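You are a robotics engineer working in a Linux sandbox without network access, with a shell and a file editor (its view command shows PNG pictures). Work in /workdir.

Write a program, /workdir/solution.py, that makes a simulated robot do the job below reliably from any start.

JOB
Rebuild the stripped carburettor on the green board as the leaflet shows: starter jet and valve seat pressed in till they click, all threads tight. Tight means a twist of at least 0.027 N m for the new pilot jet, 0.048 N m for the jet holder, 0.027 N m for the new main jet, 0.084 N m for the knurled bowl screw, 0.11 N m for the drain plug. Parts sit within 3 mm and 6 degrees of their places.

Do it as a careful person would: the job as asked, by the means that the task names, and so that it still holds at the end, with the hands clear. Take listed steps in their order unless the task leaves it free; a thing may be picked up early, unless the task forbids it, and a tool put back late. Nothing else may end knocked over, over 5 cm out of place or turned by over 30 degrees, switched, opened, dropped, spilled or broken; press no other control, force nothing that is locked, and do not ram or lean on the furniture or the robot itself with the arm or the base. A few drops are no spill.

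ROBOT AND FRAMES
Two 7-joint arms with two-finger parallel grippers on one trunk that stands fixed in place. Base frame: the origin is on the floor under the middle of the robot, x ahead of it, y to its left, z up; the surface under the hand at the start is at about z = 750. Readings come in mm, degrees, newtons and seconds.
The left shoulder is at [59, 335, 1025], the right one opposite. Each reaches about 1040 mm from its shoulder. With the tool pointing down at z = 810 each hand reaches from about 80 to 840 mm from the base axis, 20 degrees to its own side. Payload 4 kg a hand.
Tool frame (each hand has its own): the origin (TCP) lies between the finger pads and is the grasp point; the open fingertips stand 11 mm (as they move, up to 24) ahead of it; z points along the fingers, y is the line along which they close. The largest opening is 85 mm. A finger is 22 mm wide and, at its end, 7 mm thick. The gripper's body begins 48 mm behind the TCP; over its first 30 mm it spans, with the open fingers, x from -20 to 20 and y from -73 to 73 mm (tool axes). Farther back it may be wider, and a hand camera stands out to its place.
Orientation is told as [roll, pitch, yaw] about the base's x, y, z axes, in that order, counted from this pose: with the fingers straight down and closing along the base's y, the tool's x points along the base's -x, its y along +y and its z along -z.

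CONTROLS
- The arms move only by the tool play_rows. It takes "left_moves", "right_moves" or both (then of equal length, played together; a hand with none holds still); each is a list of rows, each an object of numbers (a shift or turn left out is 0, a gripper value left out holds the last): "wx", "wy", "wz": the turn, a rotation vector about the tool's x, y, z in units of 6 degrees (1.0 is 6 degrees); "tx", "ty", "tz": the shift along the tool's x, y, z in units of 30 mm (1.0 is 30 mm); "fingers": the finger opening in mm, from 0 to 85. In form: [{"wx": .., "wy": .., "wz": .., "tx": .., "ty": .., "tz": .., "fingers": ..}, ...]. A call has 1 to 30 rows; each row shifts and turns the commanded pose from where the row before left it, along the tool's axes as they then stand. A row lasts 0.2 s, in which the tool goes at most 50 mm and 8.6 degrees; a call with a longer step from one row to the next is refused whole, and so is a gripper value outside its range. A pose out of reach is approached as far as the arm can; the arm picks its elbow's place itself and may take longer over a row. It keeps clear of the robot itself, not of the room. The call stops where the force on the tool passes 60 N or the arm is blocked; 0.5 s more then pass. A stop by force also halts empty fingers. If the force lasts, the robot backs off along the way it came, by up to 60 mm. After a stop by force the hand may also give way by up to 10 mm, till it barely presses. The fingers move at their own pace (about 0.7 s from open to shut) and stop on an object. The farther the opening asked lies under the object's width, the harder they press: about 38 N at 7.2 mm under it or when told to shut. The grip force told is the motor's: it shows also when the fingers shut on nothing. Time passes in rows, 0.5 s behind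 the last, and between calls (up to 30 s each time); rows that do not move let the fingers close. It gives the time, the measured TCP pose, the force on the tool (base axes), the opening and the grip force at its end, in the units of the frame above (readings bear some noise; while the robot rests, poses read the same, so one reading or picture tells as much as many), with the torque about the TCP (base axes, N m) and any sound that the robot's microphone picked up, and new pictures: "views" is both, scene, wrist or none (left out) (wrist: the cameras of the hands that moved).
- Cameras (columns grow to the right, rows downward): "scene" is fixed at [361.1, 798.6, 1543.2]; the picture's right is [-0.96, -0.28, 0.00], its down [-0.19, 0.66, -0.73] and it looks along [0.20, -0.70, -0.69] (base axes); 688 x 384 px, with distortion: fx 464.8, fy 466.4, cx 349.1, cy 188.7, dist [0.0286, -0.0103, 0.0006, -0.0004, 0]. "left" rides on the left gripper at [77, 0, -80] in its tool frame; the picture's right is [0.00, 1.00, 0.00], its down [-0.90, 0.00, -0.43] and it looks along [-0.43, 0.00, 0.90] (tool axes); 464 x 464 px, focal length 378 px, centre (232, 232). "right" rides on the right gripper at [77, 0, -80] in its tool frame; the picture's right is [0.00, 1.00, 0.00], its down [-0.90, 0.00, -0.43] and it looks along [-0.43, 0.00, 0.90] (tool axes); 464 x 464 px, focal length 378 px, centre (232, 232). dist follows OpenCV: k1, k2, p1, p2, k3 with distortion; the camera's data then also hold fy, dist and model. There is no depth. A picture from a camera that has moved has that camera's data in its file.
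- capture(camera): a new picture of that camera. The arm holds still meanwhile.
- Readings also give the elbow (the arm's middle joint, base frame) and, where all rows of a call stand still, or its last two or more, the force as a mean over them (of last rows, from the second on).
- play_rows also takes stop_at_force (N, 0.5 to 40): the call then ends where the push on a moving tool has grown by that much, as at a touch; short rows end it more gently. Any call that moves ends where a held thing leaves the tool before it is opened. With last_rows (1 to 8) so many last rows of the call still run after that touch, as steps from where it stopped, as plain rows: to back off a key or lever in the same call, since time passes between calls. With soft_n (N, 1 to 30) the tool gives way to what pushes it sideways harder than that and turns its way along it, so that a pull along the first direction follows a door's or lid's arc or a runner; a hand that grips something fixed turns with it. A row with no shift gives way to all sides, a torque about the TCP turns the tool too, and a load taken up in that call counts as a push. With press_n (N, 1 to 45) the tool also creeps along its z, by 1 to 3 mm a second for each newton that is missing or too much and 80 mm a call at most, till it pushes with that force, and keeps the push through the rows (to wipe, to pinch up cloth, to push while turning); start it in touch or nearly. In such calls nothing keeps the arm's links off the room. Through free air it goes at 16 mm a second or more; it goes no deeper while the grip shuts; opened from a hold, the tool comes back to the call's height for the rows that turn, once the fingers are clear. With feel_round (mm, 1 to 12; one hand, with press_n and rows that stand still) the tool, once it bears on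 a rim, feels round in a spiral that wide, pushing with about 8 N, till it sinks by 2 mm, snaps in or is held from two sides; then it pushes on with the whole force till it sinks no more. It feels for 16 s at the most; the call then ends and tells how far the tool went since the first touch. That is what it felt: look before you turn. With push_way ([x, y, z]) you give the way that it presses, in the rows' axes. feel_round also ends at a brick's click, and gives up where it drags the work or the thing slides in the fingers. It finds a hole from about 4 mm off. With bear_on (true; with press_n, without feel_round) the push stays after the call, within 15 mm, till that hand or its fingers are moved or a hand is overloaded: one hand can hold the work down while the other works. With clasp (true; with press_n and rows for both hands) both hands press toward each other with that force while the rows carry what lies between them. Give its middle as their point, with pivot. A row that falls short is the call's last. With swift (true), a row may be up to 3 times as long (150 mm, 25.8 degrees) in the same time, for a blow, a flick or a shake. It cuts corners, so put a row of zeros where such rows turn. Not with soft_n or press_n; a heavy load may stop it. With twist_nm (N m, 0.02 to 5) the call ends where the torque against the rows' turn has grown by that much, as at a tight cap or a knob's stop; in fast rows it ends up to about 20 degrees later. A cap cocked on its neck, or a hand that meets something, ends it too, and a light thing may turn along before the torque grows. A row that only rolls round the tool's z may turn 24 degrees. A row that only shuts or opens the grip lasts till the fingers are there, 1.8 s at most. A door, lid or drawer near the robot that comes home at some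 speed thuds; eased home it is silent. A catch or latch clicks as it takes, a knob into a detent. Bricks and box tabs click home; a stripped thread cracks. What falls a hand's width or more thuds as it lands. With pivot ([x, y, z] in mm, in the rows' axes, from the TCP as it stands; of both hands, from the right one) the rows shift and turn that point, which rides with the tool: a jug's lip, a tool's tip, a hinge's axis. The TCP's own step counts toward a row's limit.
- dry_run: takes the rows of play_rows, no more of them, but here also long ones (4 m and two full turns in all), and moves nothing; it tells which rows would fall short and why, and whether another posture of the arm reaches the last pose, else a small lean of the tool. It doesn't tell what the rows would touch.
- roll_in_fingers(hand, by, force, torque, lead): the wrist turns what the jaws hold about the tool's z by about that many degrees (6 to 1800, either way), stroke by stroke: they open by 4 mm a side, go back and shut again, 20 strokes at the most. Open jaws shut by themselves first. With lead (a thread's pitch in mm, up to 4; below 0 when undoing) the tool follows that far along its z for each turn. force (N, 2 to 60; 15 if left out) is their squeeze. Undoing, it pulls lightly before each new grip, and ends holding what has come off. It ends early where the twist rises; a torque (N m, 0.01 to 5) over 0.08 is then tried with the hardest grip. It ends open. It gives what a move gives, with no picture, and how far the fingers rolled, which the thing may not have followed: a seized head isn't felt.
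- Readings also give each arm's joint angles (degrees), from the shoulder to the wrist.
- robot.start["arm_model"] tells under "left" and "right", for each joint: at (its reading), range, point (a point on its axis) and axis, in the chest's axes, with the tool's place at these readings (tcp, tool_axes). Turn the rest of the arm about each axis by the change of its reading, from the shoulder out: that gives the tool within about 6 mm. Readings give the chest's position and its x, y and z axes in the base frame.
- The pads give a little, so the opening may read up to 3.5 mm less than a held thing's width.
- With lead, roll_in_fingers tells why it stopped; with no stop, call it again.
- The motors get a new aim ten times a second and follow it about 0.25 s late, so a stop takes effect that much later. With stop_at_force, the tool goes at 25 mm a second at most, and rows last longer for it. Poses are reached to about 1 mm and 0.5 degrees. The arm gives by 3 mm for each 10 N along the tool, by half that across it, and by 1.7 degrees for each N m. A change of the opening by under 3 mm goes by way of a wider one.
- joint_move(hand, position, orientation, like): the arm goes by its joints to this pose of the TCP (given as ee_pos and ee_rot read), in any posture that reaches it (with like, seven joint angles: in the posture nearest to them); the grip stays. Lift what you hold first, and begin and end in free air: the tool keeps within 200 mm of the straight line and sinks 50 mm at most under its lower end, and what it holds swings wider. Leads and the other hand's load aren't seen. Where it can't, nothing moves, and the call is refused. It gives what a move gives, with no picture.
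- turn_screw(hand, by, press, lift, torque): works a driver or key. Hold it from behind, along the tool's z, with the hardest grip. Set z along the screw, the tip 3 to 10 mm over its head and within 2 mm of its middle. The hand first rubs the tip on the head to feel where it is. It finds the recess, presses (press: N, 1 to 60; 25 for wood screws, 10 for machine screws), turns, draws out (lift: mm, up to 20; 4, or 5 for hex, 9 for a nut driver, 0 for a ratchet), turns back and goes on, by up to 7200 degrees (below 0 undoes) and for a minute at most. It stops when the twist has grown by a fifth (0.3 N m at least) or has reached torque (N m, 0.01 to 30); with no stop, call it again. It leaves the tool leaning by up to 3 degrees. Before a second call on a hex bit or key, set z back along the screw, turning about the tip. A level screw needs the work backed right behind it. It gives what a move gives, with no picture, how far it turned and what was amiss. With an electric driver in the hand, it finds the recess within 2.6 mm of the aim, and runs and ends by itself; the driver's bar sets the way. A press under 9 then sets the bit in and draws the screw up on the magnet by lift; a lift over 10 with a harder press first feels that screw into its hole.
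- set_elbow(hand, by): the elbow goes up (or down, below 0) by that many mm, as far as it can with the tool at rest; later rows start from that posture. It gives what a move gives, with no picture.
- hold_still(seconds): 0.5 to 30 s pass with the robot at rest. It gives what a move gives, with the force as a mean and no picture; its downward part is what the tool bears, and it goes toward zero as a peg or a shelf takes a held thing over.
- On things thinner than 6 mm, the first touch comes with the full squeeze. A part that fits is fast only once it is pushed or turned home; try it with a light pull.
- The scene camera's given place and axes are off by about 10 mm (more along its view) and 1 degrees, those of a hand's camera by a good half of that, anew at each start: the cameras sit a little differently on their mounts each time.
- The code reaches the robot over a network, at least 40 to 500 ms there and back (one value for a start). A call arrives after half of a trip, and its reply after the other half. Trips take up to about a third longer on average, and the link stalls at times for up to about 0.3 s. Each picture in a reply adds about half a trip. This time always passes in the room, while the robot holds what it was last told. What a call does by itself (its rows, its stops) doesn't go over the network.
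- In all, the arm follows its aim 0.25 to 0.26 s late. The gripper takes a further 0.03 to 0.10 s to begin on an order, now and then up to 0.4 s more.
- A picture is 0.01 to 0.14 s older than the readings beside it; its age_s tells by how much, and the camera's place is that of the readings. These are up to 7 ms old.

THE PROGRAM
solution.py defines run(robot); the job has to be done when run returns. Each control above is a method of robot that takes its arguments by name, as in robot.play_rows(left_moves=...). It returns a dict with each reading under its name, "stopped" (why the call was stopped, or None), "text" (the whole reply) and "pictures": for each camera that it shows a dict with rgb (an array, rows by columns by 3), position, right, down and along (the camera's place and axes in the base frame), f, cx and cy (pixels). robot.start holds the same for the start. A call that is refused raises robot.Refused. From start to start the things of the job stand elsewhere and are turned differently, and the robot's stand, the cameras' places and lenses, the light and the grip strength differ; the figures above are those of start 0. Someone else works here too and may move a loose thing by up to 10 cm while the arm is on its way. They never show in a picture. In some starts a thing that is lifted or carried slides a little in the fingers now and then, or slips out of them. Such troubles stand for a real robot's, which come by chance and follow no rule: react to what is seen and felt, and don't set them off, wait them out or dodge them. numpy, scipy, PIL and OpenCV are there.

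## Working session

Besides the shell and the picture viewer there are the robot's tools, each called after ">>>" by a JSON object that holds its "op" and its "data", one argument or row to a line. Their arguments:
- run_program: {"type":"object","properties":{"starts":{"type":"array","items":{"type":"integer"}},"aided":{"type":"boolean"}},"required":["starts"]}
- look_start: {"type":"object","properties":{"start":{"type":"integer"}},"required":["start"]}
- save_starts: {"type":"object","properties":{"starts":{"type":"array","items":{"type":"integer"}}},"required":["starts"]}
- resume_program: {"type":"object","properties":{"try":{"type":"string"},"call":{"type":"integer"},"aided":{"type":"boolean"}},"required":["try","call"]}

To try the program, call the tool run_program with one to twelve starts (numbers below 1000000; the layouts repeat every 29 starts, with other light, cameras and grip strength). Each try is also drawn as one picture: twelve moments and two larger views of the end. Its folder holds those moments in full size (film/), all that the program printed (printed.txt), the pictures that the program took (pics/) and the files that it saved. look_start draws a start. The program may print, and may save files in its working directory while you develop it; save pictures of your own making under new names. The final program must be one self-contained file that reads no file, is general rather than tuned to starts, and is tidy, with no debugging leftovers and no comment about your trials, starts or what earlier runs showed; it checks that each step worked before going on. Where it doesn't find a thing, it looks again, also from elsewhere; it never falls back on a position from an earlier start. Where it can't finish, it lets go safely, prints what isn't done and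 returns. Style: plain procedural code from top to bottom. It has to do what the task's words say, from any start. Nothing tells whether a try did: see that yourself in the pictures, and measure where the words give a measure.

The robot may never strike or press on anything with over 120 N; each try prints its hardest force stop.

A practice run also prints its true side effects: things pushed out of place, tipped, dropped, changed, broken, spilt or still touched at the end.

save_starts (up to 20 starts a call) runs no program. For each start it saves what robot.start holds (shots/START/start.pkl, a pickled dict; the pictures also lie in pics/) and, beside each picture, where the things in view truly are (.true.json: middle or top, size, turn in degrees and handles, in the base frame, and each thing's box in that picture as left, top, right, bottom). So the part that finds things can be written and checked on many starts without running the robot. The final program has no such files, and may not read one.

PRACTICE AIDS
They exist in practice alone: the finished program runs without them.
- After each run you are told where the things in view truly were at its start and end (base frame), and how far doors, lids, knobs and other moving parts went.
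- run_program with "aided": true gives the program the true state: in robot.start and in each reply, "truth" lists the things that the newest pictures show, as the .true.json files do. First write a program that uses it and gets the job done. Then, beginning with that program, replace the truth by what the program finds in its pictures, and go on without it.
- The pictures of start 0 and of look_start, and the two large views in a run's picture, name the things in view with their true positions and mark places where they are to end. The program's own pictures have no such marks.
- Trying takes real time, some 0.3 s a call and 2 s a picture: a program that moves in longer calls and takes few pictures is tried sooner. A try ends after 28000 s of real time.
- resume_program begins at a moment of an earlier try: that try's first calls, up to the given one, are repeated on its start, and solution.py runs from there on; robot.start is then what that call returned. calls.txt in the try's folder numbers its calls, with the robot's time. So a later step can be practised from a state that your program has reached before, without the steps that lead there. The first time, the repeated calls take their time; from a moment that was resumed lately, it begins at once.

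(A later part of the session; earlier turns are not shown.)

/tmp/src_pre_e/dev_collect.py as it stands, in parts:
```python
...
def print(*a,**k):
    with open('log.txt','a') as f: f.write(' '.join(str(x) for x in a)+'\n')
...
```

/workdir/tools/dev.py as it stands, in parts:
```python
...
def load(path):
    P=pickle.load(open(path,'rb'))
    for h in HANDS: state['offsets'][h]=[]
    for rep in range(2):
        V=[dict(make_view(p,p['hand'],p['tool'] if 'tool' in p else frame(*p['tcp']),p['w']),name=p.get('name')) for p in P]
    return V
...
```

```bash
cd /workdir; W=150 ./lg 377 | sed -n '6,200p' | head -95; W=150 ./lg 380 | grep "TEST\|GOT\|MISSED\|shut\|gone\|troub" | paste - - - | cut -c1-230
```

```text
 65.5 search #18 () jet baffle 0.79 [626.3 -50.3 768.2]; valve seat 0.76 [635.4 46.8 768.8]; main jet 0.68 [677.6 254.8 767.8]; starter jet 0.66 [48
 102.3 inspect #20 copper washer -> copper washer 1.08 [605. -262. 771.8] | true (([605., -262., 772.]), 0, -90.0)
 109.5 TAKE copper washer right hover 0.81 cost 3.3 lean 0 u 173 grip [0. 0. 21.9] -> relay [679.8 -54.9 768.5]
 118.3 grip #22 d [-0.1 -0. 0.1] tilt 0.0 m 0.83 w 16.7 g 13 true-est [-0. 0.5 -0.3] T0
 131.2 advance False foot [680.5 -52.8 764.5] F [-0.8 1.5 2.9]
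 131.2 release foot [-160.7 -60.9 -101.2] [-0.8 1.5 2.9]
 143.2 TEST touch,12.5 [680.3 -52.9 762.] 0.84 (([680., -53., 763.]), 0, -135.0)
 145.0 advance touched [-0.6 1.3 0.5]
 145.0 touch tip z 761.8 w 24.0 g 0.0 F [-0.6 1.3 0.5]
 146.8 shut tip z 763.7 w 12.7 g 1.4 F [-0.9 -0.4 2.2]
 147.8 lifted tip z 782.8 w 11.9 g 0.1 F [-0.1 0.3 -1.4]
 147.8 truth (([680., -53., 763.]), 0, -135.0) MISSED
 156.7 TEST press5,12.5 [680.4 -52.9 762.] 0.86 (([680., -53., 763.]), 0, -135.0)
 158.5 advance touched [-0.6 -0.3 0.3]
 158.5 touch tip z 761.7 w 23.9 g 0.0 F [-0.6 -0.3 0.3]
 160.5 press tip z 761.7 w 24.7 g 0.6 F [-1.3 -0.5 5.8]
 163.2 shut tip z 763.7 w 12.2 g 0.8 F [0.3 -1.9 4.9]
 164.4 lifted tip z 780.0 w 11.9 g 0.0 F [0.8 0. 0.1]
 164.4 truth (([681., -53., 763.]), 0, -136.0) MISSED
 171.5 TEST down1.5,12.5 [680.5 -52.9 762.] 0.86 (([681., -53., 763.]), 0, -136.0)
 173.5 advance touched [-0.9 -0.2 0.9]
 173.5 touch tip z 761.8 w 24.1 g 0.1 F [-0.9 -0.2 0.9]
 174.5 down tip z 761.8 w 24.1 g 0.7 F [-1. -0.8 2.2]
 176.6 shut tip z 763.2 w 11.8 g 2.0 F [3. 1.2 4.1]
 178.1 lifted tip z 778.5 w 13.0 g 0.0 F [-0.1 -0.4 1.1]
 178.1 truth (([679., -53., 763.]), 0, -136.0) MISSED
 188.4 TEST down3,12.5 [607. -114.4 762.] 0.71 (([607., -114., 763.]), 0, -136.0)
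 189.8 advance touched [-0.5 0.1 1.2]
 189.8 touch tip z 762.0 w 23.5 g 0.5 F [-0.5 0.1 1.2]
 190.9 down tip z 761.9 w 24.2 g 0.9 F [-0.5 -1.1 4.]
 192.2 shut tip z 763.5 w 13.2 g 1.8 F [-1.4 -1.3 8.4]
 193.4 lifted tip z 777.3 w 12.3 g 0.1 F [-0.7 -0.3 -0.4]
 193.4 truth (([608., -113., 763.]), 0, -136.0) MISSED
 202.5 TEST down3,0 [608.1 -113.6 762.] 0.86 (([608., -113., 763.]), 0, -136.0)
 204.4 advance touched [-0.3 0.7 1.4]
 204.4 touch tip z 761.8 w 24.4 g 0.0 F [-0.3 0.7 1.4]
 205.4 down tip z 761.7 w 24.4 g 0.6 F [-0.9 -0.3 5.]
 209.4 shut tip z 763.7 w 0.0 g 12.0 F [-1.2 -1.7 8.1]
 210.6 STOP stopped in row 1 (right hand): the held thing left the tool; the commanded pose is now the measured one
 210.6 trouble stopped in row 1 (right hand): the held thing left the tool; the commanded pose is now the measured one
 218.6 TEST above.5,12.5 [607.7 -113.9 762.] 0.87 (([608., -114., 763.]), 0, -136.0)
 219.6 at tip z 762.8 w 24.2 g 0.0 F [-0.1 0.8 0.]
 221.0 shut tip z 763.6 w 12.9 g 0.0 F [1.1 -0.5 2.2]
 222.0 lifted tip z 783.1 w 12.9 g 0.1 F [0.2 0.1 -0.3]
 222.0 truth (([608., -114., 763.]), 0, -136.0) MISSED
 229.6 TEST touch,0 [608.2 -113.9 762.] 0.87 (([608., -114., 763.]), 0, -136.0)
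 231.5 advance touched [0.1 -0.2 -0.2]
 231.5 touch tip z 761.8 w 23.7 g 0.1 F [0.1 -0.2 -0.2]
 233.7 shut tip z 763.5 w 0.0 g 11.9 F [-0.1 -1. 4.3]
 235.0 STOP stopped in row 1 (right hand): the held thing left the tool; the commanded pose is now the measured one
 235.0 trouble stopped in row 1 (right hand): the held thing left the tool; the commanded pose is now the measured one
 240.6 TEST press10,0 [609.5 -112.5 762.] 0.86 (([609., -112., 763.]), 0, -136.0)
 242.4 advance touched [-1.1 0.5 0.1]
 242.4 touch tip z 761.8 w 24.1 g 0.1 F [-1.1 0.5 0.1]
 244.2 press tip z 761.7 w 24.6 g 1.3 F [-3.5 -0.6 10.3]
 246.8 shut tip z 763.5 w 0.0 g 12.2 F [-0.2 -1.6 10.5]
 248.0 STOP stopped in row 1 (right hand): the held thing left the tool; the commanded pose is now the measured one
 248.0 trouble stopped in row 1 (right hand): the held thing left the tool; the commanded pose is now the measured one
 255.2 TEST touch,12.5 [610.2 -112.1 762.] 0.87 (([610., -112., 763.]), 0, -136.0)
 257.4 advance touched [0.1 -1.1 0.9]
 257.4 touch tip z 761.9 w 23.8 g 0.0 F [0.1 -1.1 0.9]
 259.5 shut tip z 762.1 w 12.9 g 0.0 F [-0.6 -0.8 1.6]
 260.5 lifted tip z 781.2 w 12.9 g 0.0 F [0. 0.6 -0.1]
 260.5 truth (([613., -108., 763.]), 0, -127.0) MISSED
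 267.7 TEST press5,12.5 [612.7 -107.6 762.] 0.87 (([613., -108., 763.]), 0, -127.0)
 269.4 advance touched [0.1 -0.9 0.5]
 269.4 touch tip z 761.9 w 24.2 g 0.1 F [0.1 -0.9 0.5]
 271.3 press tip z 761.9 w 24.2 g 0.3 F [0. 0.1 4.3]
 273.7 shut tip z 763.6 w 12.5 g 1.2 F [0.8 -1.3 4.4]
 274.7 lifted tip z 779.7 w 12.1 g 0.1 F [0.5 0.9 -0.3]
 274.7 truth (([613., -107., 763.]), 0, -127.0) MISSED
 284.0 TEST down1.5,12.5 [613.4 -106.9 762.] 0.86 (([613., -107., 763.]), 0, -127.0)
 285.9 advance touched [0.1 0.3 0.5]
 285.9 touch tip z 761.9 w 24.1 g 0.1 F [0.1 0.3 0.5]
 286.9 down tip z 761.8 w 24.3 g 0.8 F [-0.9 -0.8 2.6]
 288.5 shut tip z 763.6 w 11.9 g 1.5 F [-1.9 -0.4 6.1]
 290.0 lifted tip z 780.7 w 15.2 g 0.0 F [-0.3 0.3 -0.1]
 290.0 truth (([615., -106., 763.]), 0, -127.0) GOT
 302.6 TEST down3,12.5 [615.8 -105.5 762.] 0.87 (([616., -106., 763.]), 0, -127.0)
 304.3 advance touched [0.2 -0.1 -0.3]
 304.3 touch tip z 761.9 w 24.6 g 0.0 F [0.2 -0.1 -0.3]
 305.4 down tip z 761.8 w 24.9 g 0.3 F [-2.1 -0.9 6.1]
 307.0 shut tip z 763.6 w 12.9 g 2.0 F [-2.4 -0.8 9.]
 308.0 lifted tip z 775.9 w 12.3 g 0.0 F [-1. -1.2 0.]
 308.0 truth (([616., -106., 763.]), 0, -127.0) MISSED
 317.1 TEST down3,0 [616. -105.8 762.] 0.87 (([616., -106., 763.]), 0, -127.0)
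 318.7 advance touched [-0.6 0.6 -0.5]
 318.7 touch tip z 761.7 w 24.0 g 0.1 F [-0.6 0.6 -0.5]
 319.7 down tip z 761.8 w 24.5 g 0.3 F [-1.5 -1.6 4.6]
 321.1 shut tip z 763.7 w 0.0 g 12.1 F [-2.6 -1.3 7.]
 322.5 STOP stopped in row 1 (right hand): the held thing left the tool; the commanded pose is now the measured one
 322.5 trouble stopped in row 1 (right hand): the held thing left the tool; the commanded pose is now the measured one
 330.3 TEST above.5,12.5 [616.9 -104.5 762.] 0.86 (([617., -105., 763.]), 0, -126.0)
 331.4 at tip z 762.1 w 24.0 g 0.0 F [-0.8 0.5 0.3]
 333.0 shut tip z 763.7 w 10.8 g 0.1 F [0.1 -0.1 2.4]
 127.4 TEST touch,12.5 [535.6 -79.6 762.] 0.86 (([535., -80., 763.]), 0, -135.0)	 130.8 shut tip z 763.8 w 12.7 g 0.6 F [-0.2 -0.8 3.9]	 131.9 truth (([535., -80., 763.]), 0, -135.0) MISSED
 141.9 TEST press5,12.5 [535.8 -79.6 762.] 0.86 (([535., -80., 763.]), 0, -135.0)	 148.3 shut tip z 763.6 w 11.7 g 0.5 F [-0.8 -0.6 5.1]	 149.8 truth (([535., -80., 763.]), 0, -135.0) MISSED
 154.5 TEST down1.5,12.5 [535.6 -79.8 762.] 0.87 (([535., -80., 763.]), 0, -135.0)	 158.8 trouble stopped in row 2 (right hand): the held thing left the tool; the commanded pose is now the measured one	 169.1 TEST down3,12.5 [535.
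 173.5 shut tip z 763.7 w 12.6 g 1.1 F [-0.9 -1.2 7.7]	 175.1 truth (([536., -79., 763.]), 0, -135.0) MISSED	 182.8 TEST down3,0 [536.2 -78.9 762.] 0.87 (([536., -79., 763.]), 0, -135.0)
 191.6 shut tip z 763.6 w 0.0 g 11.4 F [-0.1 0. 7.3]	 192.9 trouble stopped in row 1 (right hand): the held thing left the tool; the commanded pose is now the measured one	 202.4 TEST above.5,12.5 [537. -78.3 762.] 0.87 (([537., -
 205.5 shut tip z 763.8 w 12.5 g 0.9 F [-0.9 0.1 2.9]	 206.5 truth (([537., -78., 763.]), 0, -135.0) MISSED	 212.7 TEST touch,0 [537.4 -78.4 762.] 0.86 (([537., -78., 763.]), 0, -135.0)
 220.6 shut tip z 763.6 w 0.0 g 11.7 F [0.3 0.2 3.]	 221.8 trouble stopped in row 1 (right hand): the held thing left the tool; the commanded pose is now the measured one	 225.4 TEST press10,0 [537.6 -77.8 762.] 0.86 (([537., -78.
 236.0 shut tip z 763.5 w 0.4 g 3.2 F [-1.5 -1.7 10.8]	 237.3 trouble stopped in row 1 (right hand): the held thing left the tool; the commanded pose is now the measured one	 247.5 TEST touch,12.5 [538.1 -77.5 762.] 0.87 (([538., 
 250.7 shut tip z 763.8 w 11.2 g 0.1 F [0. 0.1 3.8]	 252.3 truth (([538., -77., 763.]), 0, -135.0) MISSED	 259.1 TEST press5,12.5 [538.4 -77.5 762.] 0.86 (([538., -77., 763.]), 0, -135.0)
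 264.9 shut tip z 763.8 w 12.0 g 0.7 F [-0.1 0.7 5.2]	 265.9 truth (([539., -77., 763.]), 0, -135.0) MISSED	 274.7 TEST down1.5,12.5 [538.9 -76.8 762.] 0.86 (([539., -77., 763.]), 0, -135.0)
 278.8 shut tip z 763.6 w 11.0 g 1.1 F [-1.5 -0.3 6.6]	 280.4 truth (([539., -77., 763.]), 0, -135.0) MISSED	 291.3 TEST down3,12.5 [539.4 -76.9 762.] 0.86 (([539., -77., 763.]), 0, -135.0)
 295.3 shut tip z 763.4 w 13.1 g 1.7 F [-2.1 -1.1 8.4]	 296.3 truth (([539., -76., 763.]), 0, -135.0) MISSED	 304.0 TEST down3,0 [539.5 -76.8 762.] 0.87 (([539., -76., 763.]), 0, -135.0)
 312.6 shut tip z 763.7 w 0.3 g 11.7 F [-1.2 -1. 8.8]	 313.9 trouble stopped in row 1 (right hand): the held thing left the tool; the commanded pose is now the measured one	 325.2 TEST above.5,12.5 [541.2 -74.7 762.] 0.87 (([541.,
 328.4 shut tip z 763.8 w 12.5 g 0.0 F [-0.1 -0.5 2.9]	 329.4 truth (([542., -74., 763.]), 0, -136.0) MISSED	 340.1 TEST touch,0 [541.7 -73.9 762.] 0.86 (([542., -74., 763.]), 0, -136.0)
 348.0 shut tip z 763.8 w 0.3 g 11.0 F [-0.9 -0.4 4.2]	 349.2 trouble stopped in row 1 (right hand): the held thing left the tool; the commanded pose is now the measured one	 362.1 TEST press10,0 [541.9 -73.8 762.] 0.86 (([542., -
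 368.0 shut tip z 763.3 w 0.0 g 11.0 F [-0.4 -0.1 9.2]	 369.3 trouble stopped in row 1 (right hand): the held thing left the tool; the commanded pose is now the measured one	
```

```bash
cd /workdir && grep -n -A12 "DROP copper" runs/029_start352/log.txt | cut -c1-200 | sed 's/  */ /g'; grep -A14 "DROP gasket" runs/029_start366/log.txt | cut -c1-200 | sed 's/  */ /g'; sed -n '1,400p' runs/031_start377/joints.txt | awk '$2>143 && $2<148' | cut -c1-220; cat shots/0/*scene.true.json 2>/dev/null | python3 -c "
import json,sys
d=json.load(sys.stdin)
for t in (d['things'] if isinstance(d,dict) else d):
    if 'washer' in t['name'] or 'gasket' in t['name']: print(t)"; ls shots/0 shots/0/pics
```

```text
58: 534.3 DROP copper washer [ 645.8 -112.7 965.4]
59- 535.9 HEARD thud
60- 537.5 PRINT Trouble with the copper washer: forced drop.
61- 548.5 body #63 d [ 0. -0.4 -0.1] 0.2 m 0.48 0.48
62- 578.1 survey (240, array([ 647.3, -113.2, 944.3])) 6
63- 578.1 search #69 (0,) copper washer 0.77 [ 643.5 -103. 762.9]
64- 578.1 search #69 (10,) copper washer 0.77 [ 643.5 -103. 762.9]
65- 592.0 inspect #71 copper washer -> copper washer 0.78 [ 643.2 -102.9 762.6] | true (array([ 643., -103., 763.]), 180, 112.0)
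66- 602.3 TAKE copper washer right hover 0.73 cost 19.4 lean 12 u 74 grip [ 8.8 0. 25.6] 
67- 614.0 advance touched [0. 0.1 0.1]
68- 615.8 grip #73 d [-0.4 0. 0.4] tilt 0.0 m 0.68 w 16.8 g 9 true-est [ 0.4 -0.1 -0.9] T179
69- 621.8 grip #74 d [0.2 0.1 0.2] tilt 0.0 m 0.68 0.57 0.22 0.26 w 16.5 g 8 true-est [ 0.6 -0.2 -1.2] T179
70- 621.8 body #74 d [-0.1 0.2 0. ] -0.0 m 0.50 0.50
 869.3 DROP gasket [587.9 -6.4 962.5]
 872.9 PRINT Trouble with the gasket: forced drop.
 883.5 body #87 d [ 0.1 0. -0. ] -0.1 m 0.54 0.54
 921.8 survey (240, array([587.7, -6.4, 945.5])) 6
 921.8 search #93 (0,) gasket 0.78 [587.8 -6.8 771.7] T12
 921.8 search #93 (10,) gasket 0.78 [587.8 -6.8 771.7] T12
 957.7 inspect #95 gasket -> gasket 0.82 [587.8 -6.6 771.8] T11; gasket 0.36 [584.6 -5.6 763.3] | true (array([588., -7., 772.]), 11, -130.0)
 966.4 TAKE gasket left hover 0.80 cost 10.9 lean 11 u 87 grip [ 0. 0. 19.5] 
 978.1 advance touched [-0.3 0.1 1.3]
 979.7 grip #97 d [-0. 0.2 -0.1] tilt 0.4 m 0.58 w 58.6 g 12 true-est [ 0.2 -0.1 -0.2] T11
 986.0 grip #98 d [-0.1 0.1 0.3] tilt 0.3 m 0.67 0.59 0.47 0.45 w 58.6 g 12 true-est [-0.1 -0.8 -0.8] T0
 986.0 body #98 d [0. 0.1 0.1] 0.1 m 0.63 0.63
 996.1 advance False foot [-0.5 0.2 8.5] F [0.8 0.5 0.2]
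1002.2 advance False foot [ 0.2 -0.5 1.1] F [ 1.3 -0.2 1.5]
1002.2 release foot [ 0.2 -0.5 1.1] [ 1.3 -0.2 1.5]
right 143.2 [679.9, -53.2, 789.1] [-0.1, 0.0, 135.0] [31.3, 65.8, 23.1, 44.8, -22.1, 72.5, -59.5] 24.0 [-0.1, 0.2, 0.2] [0.0, 0.02, 0.04]
right 145.0 [681.2, -53.2, 785.9] [0.0, 0.0, 135.0] [31.2, 66.2, 23.0, 44.4, -22.1, 72.5, -59.5] 24.0 [-0.6, 1.3, 0.5] [-0.03, 0.01, -0.02]
right 146.8 [682.1, -54.0, 788.1] [-0.2, 0.0, 135.0] [31.1, 66.0, 23.1, 44.3, -22.1, 72.6, -59.4] 12.7 [-0.9, -0.4, 2.2] [0.0, 0.01, 0.0]
right 147.8 [681.3, -54.3, 807.2] [0.0, 0.0, 135.0] [31.1, 64.8, 23.2, 43.4, -21.7, 74.8, -59.8] 11.9 [-0.1, 0.3, -1.4] [0.03, -0.05, -0.02]
shots/0:
pics
start.pkl

shots/0/pics:
000_left.json
000_left.png
000_left.true.json
000_right.json
000_right.png
000_right.true.json
000_scene.json
000_scene.png
000_scene.true.jsonTraceback (most recent call last):
  File "<string>", line 3, in <module>
    d=json.load(sys.stdin)
    return loads(fp.read(),
        cls=cls, object_hook=object_hook,
        parse_float=parse_float, parse_int=parse_int,
        parse_constant=parse_constant, object_pairs_hook=object_pairs_hook, **kw)
    return _default_decoder.decode(s)
           ~~~~~~~~~~~~~~~~~~~~~~~^^^
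    obj, end = self.raw_decode(s, idx=_w(s, 0).end())
               ~~~~~~~~~~~~~~~^^^^^^^^^^^^^^^^^^^^^^^
    raise JSONDecodeError("Expecting value", s, err.value) from None
json.decoder.JSONDecodeError: Expecting value: line 1 column 1 (char 0)
```

```bash
cd /workdir && for s in 381 383 385; do W=230 ./lg $s | sed -n '/DROP/,$p' | grep -v "body #\|survey" | head -42; done
```

```text
 250.6 DROP first screw [683.3 -113.6 1011.3]
 252.0 HEARD thud
 253.6 PRINT Trouble with the first screw: forced drop.
 287.8 search #43 (0,) first screw 0.58 [671.3 -91.3 774.2] T102
 287.8 search #43 (10,) first screw 0.58 [671.3 -91.3 774.2] T102
 311.6 inspect #45 first screw -> first screw 0.53 [671.3 -91. 773.3] T100; first screw 0.45 [671.6 -91.4 773.7] T89 | true None
 323.9 TAKE first screw right hover 0.59 cost 9.0 lean 10 u 125 grip [42.7 0. 8.6] -> relay [564.8 -180.3 769.4]
 330.5 PRINT Trouble with the first screw: the fingers did not get it.
 347.7 inspect #50 first screw -> | true None
 353.9 inspect #52 first screw -> first screw 0.41 [695.8 -164.8 777.9] T81; first screw 0.39 [695.5 -163.6 774.3] T68 | true None
 376.8 inspect #55 first screw -> | true None
 428.3 search #71 (0,) first screw 0.61 [669.7 -96.1 767.2] T84
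 448.2 inspect #73 first screw -> first screw 0.62 [669.3 -96. 766.3] T86 | true None
 460.3 TAKE first screw right hover 0.55 cost 13.4 lean 24 u 125 grip [52. 0. 5.3] -> relay [577.7 -164.8 769.4]
 468.9 grip #75 d [-0.1 -0.2 0.7] tilt 0.9 m 0.71 w 12.5 g 35 None
 484.5 advance True foot [578. -165.4 768.5] F [-0.9 -0.6 0.6]
 484.5 release foot [151.5 -110. -97.1] [-0.9 -0.6 0.6]
 491.9 inspect #77 first screw -> first screw 0.79 [551.4 -156.7 768.8] T91 | true None
 496.9 TAKE first screw right hover 0.57 cost 12.4 lean 46 u 109 grip [36.1 0. 65.8] 
 505.7 PRINT Trouble with the first screw: the fingers did not get it.
 523.3 inspect #82 first screw -> first screw 0.40 [661.9 -134.6 765.6] T87; first screw 0.39 [659.8 -145. 772.7] T91 | true None
 552.0 inspect #85 first screw -> first screw 0.38 [658.3 -134.9 767.6] T83; first screw 0.37 [659.7 -137.5 771.9] T80 | true None
 583.2 inspect #88 first screw -> first screw 0.36 [657. -138.5 766.3] T86; first screw 0.34 [660.4 -135.2 769.] T106 | true None
 616.7 inspect #91 first screw -> first screw 0.39 [660.6 -134.7 764.7] T89; first screw 0.39 [660.2 -135.1 772.9] T92 | true None
 641.0 PRINT Trouble with the first screw: the first screw does not stay in its place.
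 651.8 PRINT Trouble with the first screw: dev time limit.
 651.8 PRINT Trouble with the first screw: dev time limit.
 651.8 PRINT Trouble with the first screw: dev time limit.
 651.8 PRINT Trouble with the first screw: dev time limit.
 651.8 RESULT first screw False 431s
 655.4 RESULT second screw False 0s
 666.9 PRINT The carburettor is rebuilt.
 666.9 end real 958 cpu 207 pics 94
 142.3 DROP first screw [698.6 -183.7 1010.7]
 143.6 HEARD thud
 144.8 PRINT Trouble with the first screw: forced drop.
 170.8 search #37 (0,) first screw 0.60 [739.7 -183.3 767.1] T84
 170.8 search #37 (10,) first screw 0.60 [739.7 -183.3 767.1] T84
 182.1 inspect #39 first screw -> first screw 0.56 [739.1 -183.4 766.3] T86 | true None
 194.8 TAKE first screw right hover 0.59 cost 13.6 lean 4 u 195 grip [-56.1 0. 20.4] -> relay [544.7 -110.8 769.4]
 201.4 grip #41 d [-0.7 -0.3 1.3] tilt 1.3 m 0.76 w 12.3 g 37 None
 216.3 advance True foot [544.9 -111. 767.4] F [-0.3 -0.5 0.]
 216.3 release foot [134.8 36.4 -98.4] [-0.3 -0.5 0.]
 222.9 inspect #43 first screw -> first screw 0.79 [550.5 -140. 769.] T90 | true None
 233.0 inspect #46 first screw -> first screw 0.82 [549.5 -140.2 768.9] T90 | true None
 236.9 TAKE first screw right hover 0.16 cost 14.3 lean 35 u 103 grip [-44.6 0. 58.5] 
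 242.7 PRINT Trouble with the first screw: the fingers did not get it.
 302.5 search #65 (0,) first screw 0.59 [577.3 -163.7 766.9] T85
 319.8 inspect #67 first screw -> first screw 0.54 [577.5 -163.8 766.1] T86; first screw 0.50 [576.4 -163.8 764.1] T80 | true None
 328.7 TAKE first screw right hover 0.65 cost 12.7 lean 41 u 283 grip [-36.1 0. 65.8] 
 336.1 grip #69 d [0.1 -0.2 -1.1] tilt 0.3 m 0.63 w 12.1 g 36 None
 342.6 grip #70 d [3.9 0.3 3.] tilt 4.9 m 0.87 0.80 0.66 0.51 w 12.1 g 37 None
 347.6 advance True foot [44.9 1.4 42.6] F [0.7 -0.1 0.5]
 348.4 grip #71 d [0.6 0.2 0.5] tilt 0.9 m 0.69 0.72 0.70 0.62 w 12.1 g 37 None
 353.4 advance True foot [45.3 1.8 42.5] F [0.5 0.6 0.8]
 354.2 grip #72 d [-0.2 0.2 -0.1] tilt 0.2 m 0.71 0.72 0.70 0.63 w 12.1 g 37 None
 359.1 advance True foot [46.6 0.4 42.3] F [-0.4 0.1 0.]
 359.9 grip #73 d [-1.9 -0. 1.3] tilt 0.7 m 0.68 0.72 0.65 0.59 w 12.1 g 37 None
 365.0 advance True foot [47. 1.7 40.4] F [-0.6 0.3 0.5]
 365.9 grip #74 d [-2.9 0.1 0.4] tilt 2.0 m 0.63 0.67 0.64 0.60 w 12.1 g 37 None
 371.0 advance True foot [46.7 1.1 40.4] F [-0.2 1.1 0.1]
 371.8 grip #75 d [-2.4 -0.1 0.8] tilt 1.3 m 0.59 0.64 0.58 0.49 w 12.1 g 37 None
 374.5 advance True foot [46.6 1.1 40.6] F [-1. 0. 0.3]
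 375.3 grip #76 d [-2.9 -0.2 0.4] tilt 2.1 m 0.57 0.63 0.61 0.58 w 12.1 g 37 None
 380.4 advance True foot [43.7 -0.1 40.] F [-0.1 -1. 0.8]
 381.2 grip #77 d [-5.8 -0.2 0.6] tilt 4.3 m 0.52 0.63 0.66 0.60 w 12.1 g 37 None
 386.4 advance True foot [45.5 0.5 38.1] F [0.4 0.1 1.2]
 387.3 grip #78 d [-2.6 0.1 1.] tilt 1.5 m 0.52 0.59 0.59 0.56 w 12.1 g 37 None
 391.4 advance True foot [45.8 0.6 29.9] F [-0.2 0.4 -0.9]
 391.4 release foot [45.8 0.6 29.9] [-0.2 0.4 -0.9]
 405.9 PRINT Trouble with the first screw: the arm does not reach its goal.
 407.5 HEARD thud, thud
 427.0 strokes False 300 total 300
 431.0 seen #82 first screw merit 0.13 miss [-0.1 -0.1 -0.4] tilt 0.5 yaw 8 None
 431.0 PRINT The first screw is not home yet.
 168.7 DROP first screw [698.1 -211.1 1009.8]
 170.0 HEARD thud
 171.4 PRINT Trouble with the first screw: forced drop.
 198.8 search #39 (0,) first screw 0.52 [699.7 -218.7 775.5] T105
 198.8 search #39 (10,) first screw 0.52 [699.7 -218.7 775.5] T105
 233.1 inspect #41 first screw -> first screw 0.51 [699.6 -218.3 774.7] T104 | true None
 242.9 TAKE first screw right hover 0.60 cost 9.4 lean 6 u 94 grip [-24.3 0. 15.4] -> relay [535.3 -164. 769.4]
 248.1 PRINT Trouble with the first screw: the fingers did not get it.
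 263.1 inspect #46 first screw -> first screw 0.35 [684.4 -72.4 778.5] T85 | true None
 269.2 inspect #48 first screw -> | true None
 274.5 inspect #50 first screw -> first screw 0.41 [732.7 -161.1 771.7] T88 | true None
 287.4 TAKE first screw left hover 0.38 cost 15.0 lean 43 u 110 grip [36.1 0. 65.8] 
 293.3 PRINT Trouble with the first screw: the fingers did not get it.
 315.7 inspect #55 first screw -> first screw 0.42 [677.2 -162.1 772.4] T92; first screw 0.41 [678.2 -174. 764.8] T89 | true None
 328.6 TAKE first screw right hover 0.36 cost 6.2 lean 2 u 73 grip [26.6 0. 20.4] -> relay [579.5 -189.5 769.4]
 336.2 PRINT Trouble with the first screw: the fingers did not get it.
 350.7 inspect #60 first screw -> | true None
 395.3 search #76 (0,) first screw 0.44 [677.6 -198.9 772.5] T91
 418.8 inspect #78 first screw -> first screw 0.42 [677.4 -199.4 772.3] T91; first screw 0.36 [677.3 -201.9 771.9] T92 | true None
 432.8 inspect #80 first screw -> first screw 0.38 [789.1 201.2 757.4] T88; first screw 0.34 [788.8 202.2 756.4] T82 | true None
 451.3 TAKE first screw right hover 0.35 cost 6.4 lean 1 u 258 grip [26.6 0. 20.4] -> relay [544.9 -160.4 769.4]
 458.9 PRINT Trouble with the first screw: the fingers did not get it.
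 473.4 inspect #85 first screw -> first screw 0.41 [697.8 -221.2 774.5] T106 | true None
 481.6 TAKE first screw right hover 0.62 cost 9.5 lean 4 u 63 grip [-24.3 0. 15.4] -> relay [535.3 -164. 769.4]
 488.4 PRINT Trouble with the first screw: the fingers did not get it.
 509.3 inspect #90 first screw -> first screw 0.35 [789.4 204.4 754.1] T86 | true None
 514.8 inspect #92 first screw -> | true None
 514.8 PRINT Trouble with the first screw: there is no way to get at the first screw.
 545.0 inspect #96 first screw -> | true None
 552.6 inspect #98 first screw -> first screw 0.39 [785.5 426.8 755.2] T84 | true None
 552.6 PRINT Trouble with the first screw: there is no way to get at the first screw.
 552.6 RESULT first screw False 406s
 569.7 RESULT second screw False 0s
 578.3 PRINT The carburettor is rebuilt.
 578.3 end real 878 cpu 191 pics 98
```

```bash
cd /workdir && for s in 390 395 398; do W=200 ./lg $s | sed -n '6,$p' | grep -v "body #\|survey" | head -40; done; W=200 ./lg 389 | sed -n '/DROP/,$p' | grep -v "body #" | head -20
```

```text
 61.6 search #18 () jet baffle 0.76 [639.8 324.7 755.8]; valve seat 0.69 [633.1 122.8 768.8]; drain plug 0.66 [585.9 -38.2 771.1]; float bowl 0.65 [554. -134.1 785.9]; jet holder 0.64 [612.1 78.7
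 100.0 inspect #20 drain plug -> drain plug 0.61 [586. -38.1 770.8] | true (([586., -38., 771.]), 0, -82.0)
 107.2 TAKE drain plug right hover 0.59 cost 1.9 lean 0 u 69 grip [0. 0. 34.9] -> relay [535. 64.9 763.]
 115.7 grip #22 d [0. 0. -0.1] tilt 0.0 m 0.67 w 14.0 g 21 true-est [0.9 0.4 -0.2] T0
 127.3 advance True foot [535.2 65.5 761.8] F [0.1 1.1 1.7]
 127.3 release foot [161.6 113.7 -104.] [0.1 1.1 1.7]
 129.8 carry body [-50. -20. 0.] 0
 152.8 carried [3.8 1.4 -0.2] 0.3
 166.2 inspect #26 pilot jet -> pilot jet 0.49 [674.4 274.3 753.4] T91; starter jet 0.41 [674.6 277.2 753.] T90 | true (([674., 274., 754.]), 90, 180.0)
 166.2 PLUCK 60 40 None
 178.7 TAKE pilot jet left hover 0.59 cost 8.4 lean 61 u 68 grip [-3. -0. 33.] -> relay [535. 109.9 763.]
 187.3 grip #28 d [-0.5 -0.3 -0.2] tilt 0.0 m 0.66 w 7.4 g 21 true-est [0.7 -0.3 -0.7] T90
 200.6 advance True foot [535.2 110.6 761.9] F [-1. -0.4 0.5]
 200.6 release foot [198.2 42.9 -103.7] [-1. -0.4 0.5]
 209.0 inspect #30 pilot jet -> pilot jet 0.68 [535.3 109.9 770.]; starter jet 0.34 [535.2 109.5 772.5]; float needle 0.30 [534.3 110.4 770.1] | true (([535., 110., 769.]), 0, 116.0)
 224.4 TAKE pilot jet right hover 0.60 cost 3.0 lean 0 u 271 grip [-6. 0. 32.9] 
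 232.0 grip #32 d [-0.8 0.2 -0.] tilt 0.0 m 0.60 w 7.2 g 21 true-est [1.1 -0.6 -0.] T0
 238.2 grip #33 d [0.2 -0.2 -0.4] tilt 0.0 m 0.74 0.54 0.33 0.32 w 7.2 g 21 true-est [-0.1 0.3 0.2] T0
 246.0 advance True foot [22.2 -0.4 6.2] F [-0.6 0.3 -0.4]
 493.6 strokes True 24 66 66 66 66 66 66 66 66 66(-0.05) 66 66 66 66 66 66 66 66 66 66 66 66 66 66 66 66 66(-0.06) 66 66 66 66 66 66 30!(-0.01) 17!(-0.01) total 2184
 498.8 seen #35 pilot jet merit 0.66 miss [0.1 0. -0.6] tilt 0.1 yaw 1 true miss [0.3 -0.3 -1.2] T0
 498.8 RESULT pilot jet True 437s
 507.7 PRINT The carburettor is rebuilt.
 507.7 end real 762 cpu 62 pics 35
 63.7 search #18 () jet baffle 0.82 [569.2 174.5 768.1]; valve seat 0.74 [664.6 118.9 769.1]; pilot jet 0.69 [662.8 45.9 770.]; starter jet 0.68 [638.6 94.6 772.2]; main jet 0.68 [484.9 227.2 768.
 63.7 carry body [0. 0. 0.] -15
 120.0 carried [0.3 0.4 -0.5] 0.1
 128.6 inspect #22 jet holder -> jet holder 0.53 [659.5 398.7 754.6] T91; valve seat 0.35 [659.2 396.3 755.2] T92 | true (([659., 399., 755.]), 90, 174.0)
 128.6 PLUCK 60 20 (10, np.float64(25.33968773293104))
 138.1 TAKE jet holder left hover 0.57 cost 11.8 lean 20 u 29 grip [-0.3 8.5 24.1] -> relay [682.6 2.5 768.5]
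 144.7 grip #24 d [-0.5 -0.1 -0.5] tilt 0.0 m 0.34 w 11.8 g 26 true-est [-1.9 -1.1 0.9] T89
 158.1 advance False foot [682.5 3.2 767.6] F [-1.1 0.6 2.9]
 158.1 release foot [-130. 99.8 -97.6] [-1.1 0.6 2.9]
 175.2 inspect #26 jet holder -> jet holder 0.50 [685.4 -8.5 766.6] T92 | true (([686., -8., 767.]), 90, 119.0)
 175.2 PLUCK 90 0 (10, np.float64(24.329182311702937))
 188.0 TAKE jet holder right hover 0.66 cost 9.4 lean 0 u 272 grip [-0.1 9.5 20.2] -> relay [479.2 182.6 768.8]
 195.5 grip #28 d [-0.5 -0.7 -0.1] tilt 0.0 m 0.79 w 18.9 g 26 true-est [0.2 0.5 -0.3] T90
 210.7 advance True foot [479.8 181.1 766.9] F [-0.5 -0.3 0.5]
 210.7 release foot [25.5 -120.6 -98.4] [-0.5 -0.3 0.5]
 217.4 inspect #30 jet holder -> jet holder 0.55 [471.7 186.7 766.6] T92 | true (([473., 186., 767.]), 90, 59.0)
 217.4 PLUCK 45 40 (10, np.float64(24.46404005069359))
 225.2 TAKE jet holder right hover 0.37 cost 14.8 lean 40 u 130 grip [-3.7 7.7 25.2] -> relay [471.9 -152.1 768.7]
 231.8 grip #32 d [0.1 -0.2 0.] tilt 0.0 m 0.46 w 9.9 g 26 true-est [-1.8 -0.7 -3.3] T90
 244.4 advance True foot [471.8 -152.2 767.3] F [0.3 0.4 0.5]
 244.4 release foot [111.3 201.6 -98.] [0.3 0.4 0.5]
 254.4 inspect #34 jet holder -> jet holder 0.48 [471.4 -137. 766.4] T93 | true (([472., -138., 767.]), 90, -137.0)
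 268.6 TAKE jet holder right hover 0.60 cost 8.8 lean 17 u 118 grip [10.9 0. 20.2] -> relay [480.9 -145.8 768.8]
 277.2 grip #36 d [0. 0.1 -1.2] tilt 0.0 m 0.51 w 11.5 g 26 true-est [0.8 0.3 0.3] T90
 289.7 advance False foot [481.3 -145.4 767.3] F [-1. -0.9 4.9]
 289.7 release foot [100.5 197.2 -98.] [-1. -0.9 4.9]
 300.7 inspect #38 jet holder -> jet holder 0.50 [471.5 -141.8 766.9] T90; valve seat 0.36 [467. -141.6 767.1] T94; float needle 0.32 [468.9 -137.5 764.5] T90 | true (([472., -142., 767.
 313.8 TAKE jet holder right hover 0.66 cost 11.0 lean 40 u 289 grip [-3.7 0. 31.6] -> relay [472. -142.6 764.]
 320.3 grip #40 d [0.1 -0.2 -1.] tilt 0.0 m 0.49 w 11.4 g 26 true-est [-0.4 -0.1 1.3] T90
 336.6 advance True foot [472.8 -141.4 763.6] F [0.5 0. -1.1]
 336.6 release foot [107.8 191.3 -101.6] [0.5 0. -1.1]
 347.4 inspect #42 jet holder -> jet holder 0.74 [473.1 -141.8 771.1]; valve seat 0.39 [471.3 -141.8 769.2]; main jet 0.38 [472.1 -141.1 768.1] | true (([473., -142., 771.]), 0, -15.0)
 350.9 TAKE jet holder right hover 0.73 cost 1.8 lean 0 u 140 grip [0. 0. 38.4] 
 359.5 grip #44 d [-0.8 -0.1 0.] tilt 0.0 m 0.65 w 10.0 g 26 true-est [1.5 0.8 -0.9] T4
 369.8 grip #45 d [-0.2 0.2 0.7] tilt 0.0 m 0.64 0.65 0.35 0.33 w 10.0 g 26 true-est [0.8 -0.2 -1.2] T3
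 374.8 advance False foot [4.1 0.2 12.1] F [2.7 1.2 1.3]
 376.6 grip #46 d [-0.2 0.2 0.6] tilt 0.0 m 0.68 0.68 0.38 0.29 w 10.0 g 26 true-est [0.9 0.2 -1.4] T1
 384.4 advance True foot [4.6 0.1 12.4] F [1.4 1.3 0.5]
 493.8 strokes True 230 300(-0.04) 300 301 301 300 300(-0.04) 132!(0.02) 3!(0.08) total 2166
 498.8 seen #48 jet holder merit 0.73 miss [-0.1 -0. -0.4] tilt 0.3 yaw 0 true miss [-0.4 -0.2 0.8] T0
 57.3 search #18 () jet baffle 0.72 [491.6 -75.3 756.]; pilot jet 0.69 [521.8 168.9 769.8]; starter jet 0.68 [734.4 -120.4 772.4]; main jet 0.65 [593.1 -284.3 768.3]; jet holder 0.64 [610.8 -2.
 92.9 PRINT The carburettor is rebuilt.
 92.9 end real 289 cpu 61 pics 18
 188.3 DROP drain plug [624.3 -292.5 973.9]
 189.5 HEARD thud
 190.7 PRINT Trouble with the drain plug: forced drop.
 217.9 inspect #41 drain plug -> | true (([626., -466., 758.]), 98, -154.0)
 223.4 inspect #43 drain plug -> | true (([626., -466., 758.]), 98, -154.0)
 245.7 survey (240, ([624.3, -291.9, 947.2])) 6
 245.7 search #49 (0,) 
 245.7 search #49 (10,) 
 300.9 survey (300,) 16
 300.9 search #65 (0,) drain plug 0.32 [736.7 177.6 759.]
 318.3 inspect #67 drain plug -> | true (([626., -466., 758.]), 98, -154.0)
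 369.8 survey (200,) 20
 369.8 search #87 (0,) drain plug 0.30 [714.3 303.2 758.6] T93
 369.8 search #87 (10,) drain plug 0.30 [714.3 303.2 758.6] T93
 398.4 inspect #89 drain plug -> | true (([626., -466., 758.]), 98, -154.0)
 418.2 inspect #91 drain plug -> | true (([626., -466., 758.]), 98, -154.0)
 431.3 inspect #93 drain plug -> jet baffle 0.42 [740.4 223.2 758.7] T90 | true (([626., -466., 758.]), 98, -154.0)
 431.3 PRINT Trouble with the drain plug: it was not found.
 462.0 survey (240, ([624.3, -291.9, 947.2])) 6
 462.0 search #101 (0,) 
```

```bash
cd /workdir && awk '$2>386 && $2<412' runs/031_start383/joints.txt | cut -c1-200; export OMP_NUM_THREADS=1; python3 /tmp/s.py 383 110 69 70 77 78 79 80 81 82 2>&1 | tail -3; cat /tmp/s.py | cut -c1-200
```

```text
right 386.4 [548.9, -34.4, 977.9] [1.1, 49.2, -119.7] [-25.7, 37.6, -59.7, 112.6, 7.1, 5.7, 37.1] 12.1 [0.4, 0.1, 1.2] [0.02, -0.06, 0.0]
right 387.3 [547.9, -34.9, 986.4] [0.0, 48.9, -120.1] [-27.0, 37.4, -61.4, 111.4, 6.8, 8.6, 37.1] 12.1 [-0.1, -0.4, -0.4] [-0.01, 0.01, 0.0]
right 388.4 [549.3, -34.4, 983.1] [0.0, 46.2, -120.8] [-23.8, 35.4, -58.0, 109.6, 6.2, 11.4, 35.2] 12.2 [0.5, 1.0, -0.5] [0.0, 0.01, 0.02]
right 391.4 [549.9, -33.9, 968.7] [0.0, 46.2, -120.8] [-22.7, 36.7, -56.5, 110.6, 6.8, 9.1, 35.5] 12.0 [-0.2, 0.4, -0.9] [-0.03, -0.01, -0.03]
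right 392.7 [549.7, -35.0, 968.5] [0.0, 46.2, -120.8] [-22.9, 36.7, -56.7, 110.7, 6.9, 9.1, 35.6] 23.5 [0.4, -0.9, -0.3] [-0.02, -0.05, 0.02]
right 393.6 [549.1, -34.7, 993.2] [0.0, 46.2, -120.8] [-24.7, 34.5, -59.1, 108.8, 5.8, 13.0, 35.0] 23.5 [0.0, -0.4, 1.0] [-0.01, -0.01, 0.0]
right 398.1 [559.6, -17.0, 962.4] [0.1, 0.1, 14.5] [9.0, 54.4, -61.7, 58.4, 45.6, 88.6, 136.8] 23.5 [0.5, -0.9, -0.3] [-0.03, 0.02, -0.01]
right 398.9 [560.9, -17.0, 960.0] [0.1, 0.0, 14.3] [9.0, 54.5, -61.5, 58.6, 45.7, 88.3, 136.7] 23.5 [-0.6, 0.3, -0.4] [-0.02, -0.02, -0.01]
right 399.7 [559.9, -17.0, 960.1] [0.1, 0.0, 14.3] [9.0, 54.4, -61.6, 58.8, 45.6, 88.2, 136.5] 23.5 [-0.6, -0.2, 0.5] [0.0, 0.01, 0.0]
right 400.6 [559.6, -16.7, 961.1] [0.1, 0.0, 14.3] [9.0, 54.3, -61.6, 58.6, 45.6, 88.4, 136.6] 23.5 [0.4, -0.6, 1.0] [-0.02, -0.02, 0.0]
right 401.4 [560.7, -17.7, 943.2] [0.0, -0.1, 14.3] [8.3, 55.7, -62.3, 60.7, 47.2, 86.6, 135.4] 24.0 [-0.5, 0.0, 3.4] [-0.06, -0.02, 0.0]
right 402.2 [560.6, -17.7, 943.3] [0.0, -0.1, 14.3] [8.3, 55.7, -62.3, 60.7, 47.2, 86.6, 135.3] 24.0 [0.7, -0.2, 4.7] [-0.07, -0.02, -0.02]
right 403.1 [560.9, -17.2, 942.7] [-0.2, -0.3, 14.2] [8.4, 55.7, -62.1, 60.8, 47.3, 86.4, 135.1] 24.0 [0.5, -1.2, 9.6] [-0.19, 0.01, 0.0]
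right 403.9 [561.0, -17.4, 942.3] [-0.4, -0.2, 14.1] [8.6, 55.7, -61.9, 60.6, 47.4, 86.5, 135.0] 24.3 [0.2, -3.5, 12.5] [-0.21, 0.01, 0.03]
right 404.8 [559.9, -21.0, 931.5] [-0.1, 0.5, 14.3] [7.8, 56.4, -62.0, 61.7, 47.3, 85.7, 135.3] 24.7 [0.7, -6.9, 2.6] [-0.18, -0.04, 0.03]
right 405.9 [556.8, -10.8, 937.9] [0.5, 0.4, 14.6] [8.8, 56.2, -62.2, 60.7, 46.8, 86.1, 135.2] 23.5 [0.8, 1.5, -0.1] [-0.1, 0.05, 0.01]
right 408.3 [557.4, -11.5, 962.7] [0.5, 0.1, 14.5] [9.3, 54.7, -62.5, 58.2, 45.9, 88.7, 136.3] 23.5 [-0.1, -0.9, -0.1] [0.04, -0.01, 0.0]
right 409.5 [574.3, 22.4, 985.5] [-0.1, -0.2, 4.3] [17.4, 56.4, -58.4, 44.4, 45.6, 95.1, 130.1] 85.0 [0.9, 0.2, -0.6] [-0.05, 0.05, -0.01]
exec(open('/workdir/tools/dev.py').read())
# usage: s.py START half pic:name ...
V=run_views(int(sys.argv[1])); half=int(sys.argv[2]); ims=[]
for a in sys.argv[3:]:
    i,_,n=a.partition(':'); v=at(V[int(i)]); n=n.replace('_',' ')
    if not n: ims.append(cv2.resize(np.uint8(v['rgb'][...,::-1]*255),(480,480))); cv2.putText(ims[-1],i,(2,14),0,.45,(0,255,255)); continue
    if n=='held': c=centre(state['held']['name'],v['tool']@state['held']['grip'])
    elif n in PLACES: c=centre(n,state['body']@home(n))
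    elif n[0]=='@':
        t=v['p']['truth']; t=[x for x in (t['things'] if isinstance(t,dict) else t) if n[1:] in x['name']][0]; c=np.array(t['centre'],float); print(i,t['name'],t['centre'],t['tilt'],t['yaw'])
    else: c=np.array(eval(n),float)
    ims.append(draw(v,[],c,half=half,s=240/half,text=i))
k=min(4,len(ims)); ims+=[ims[0]*0]*(-len(ims)%k)
cv2.imwrite('/tmp/a.png',np.vstack([np.hstack(ims[j:j+k]) for j in range(0,len(ims),k)]))
```

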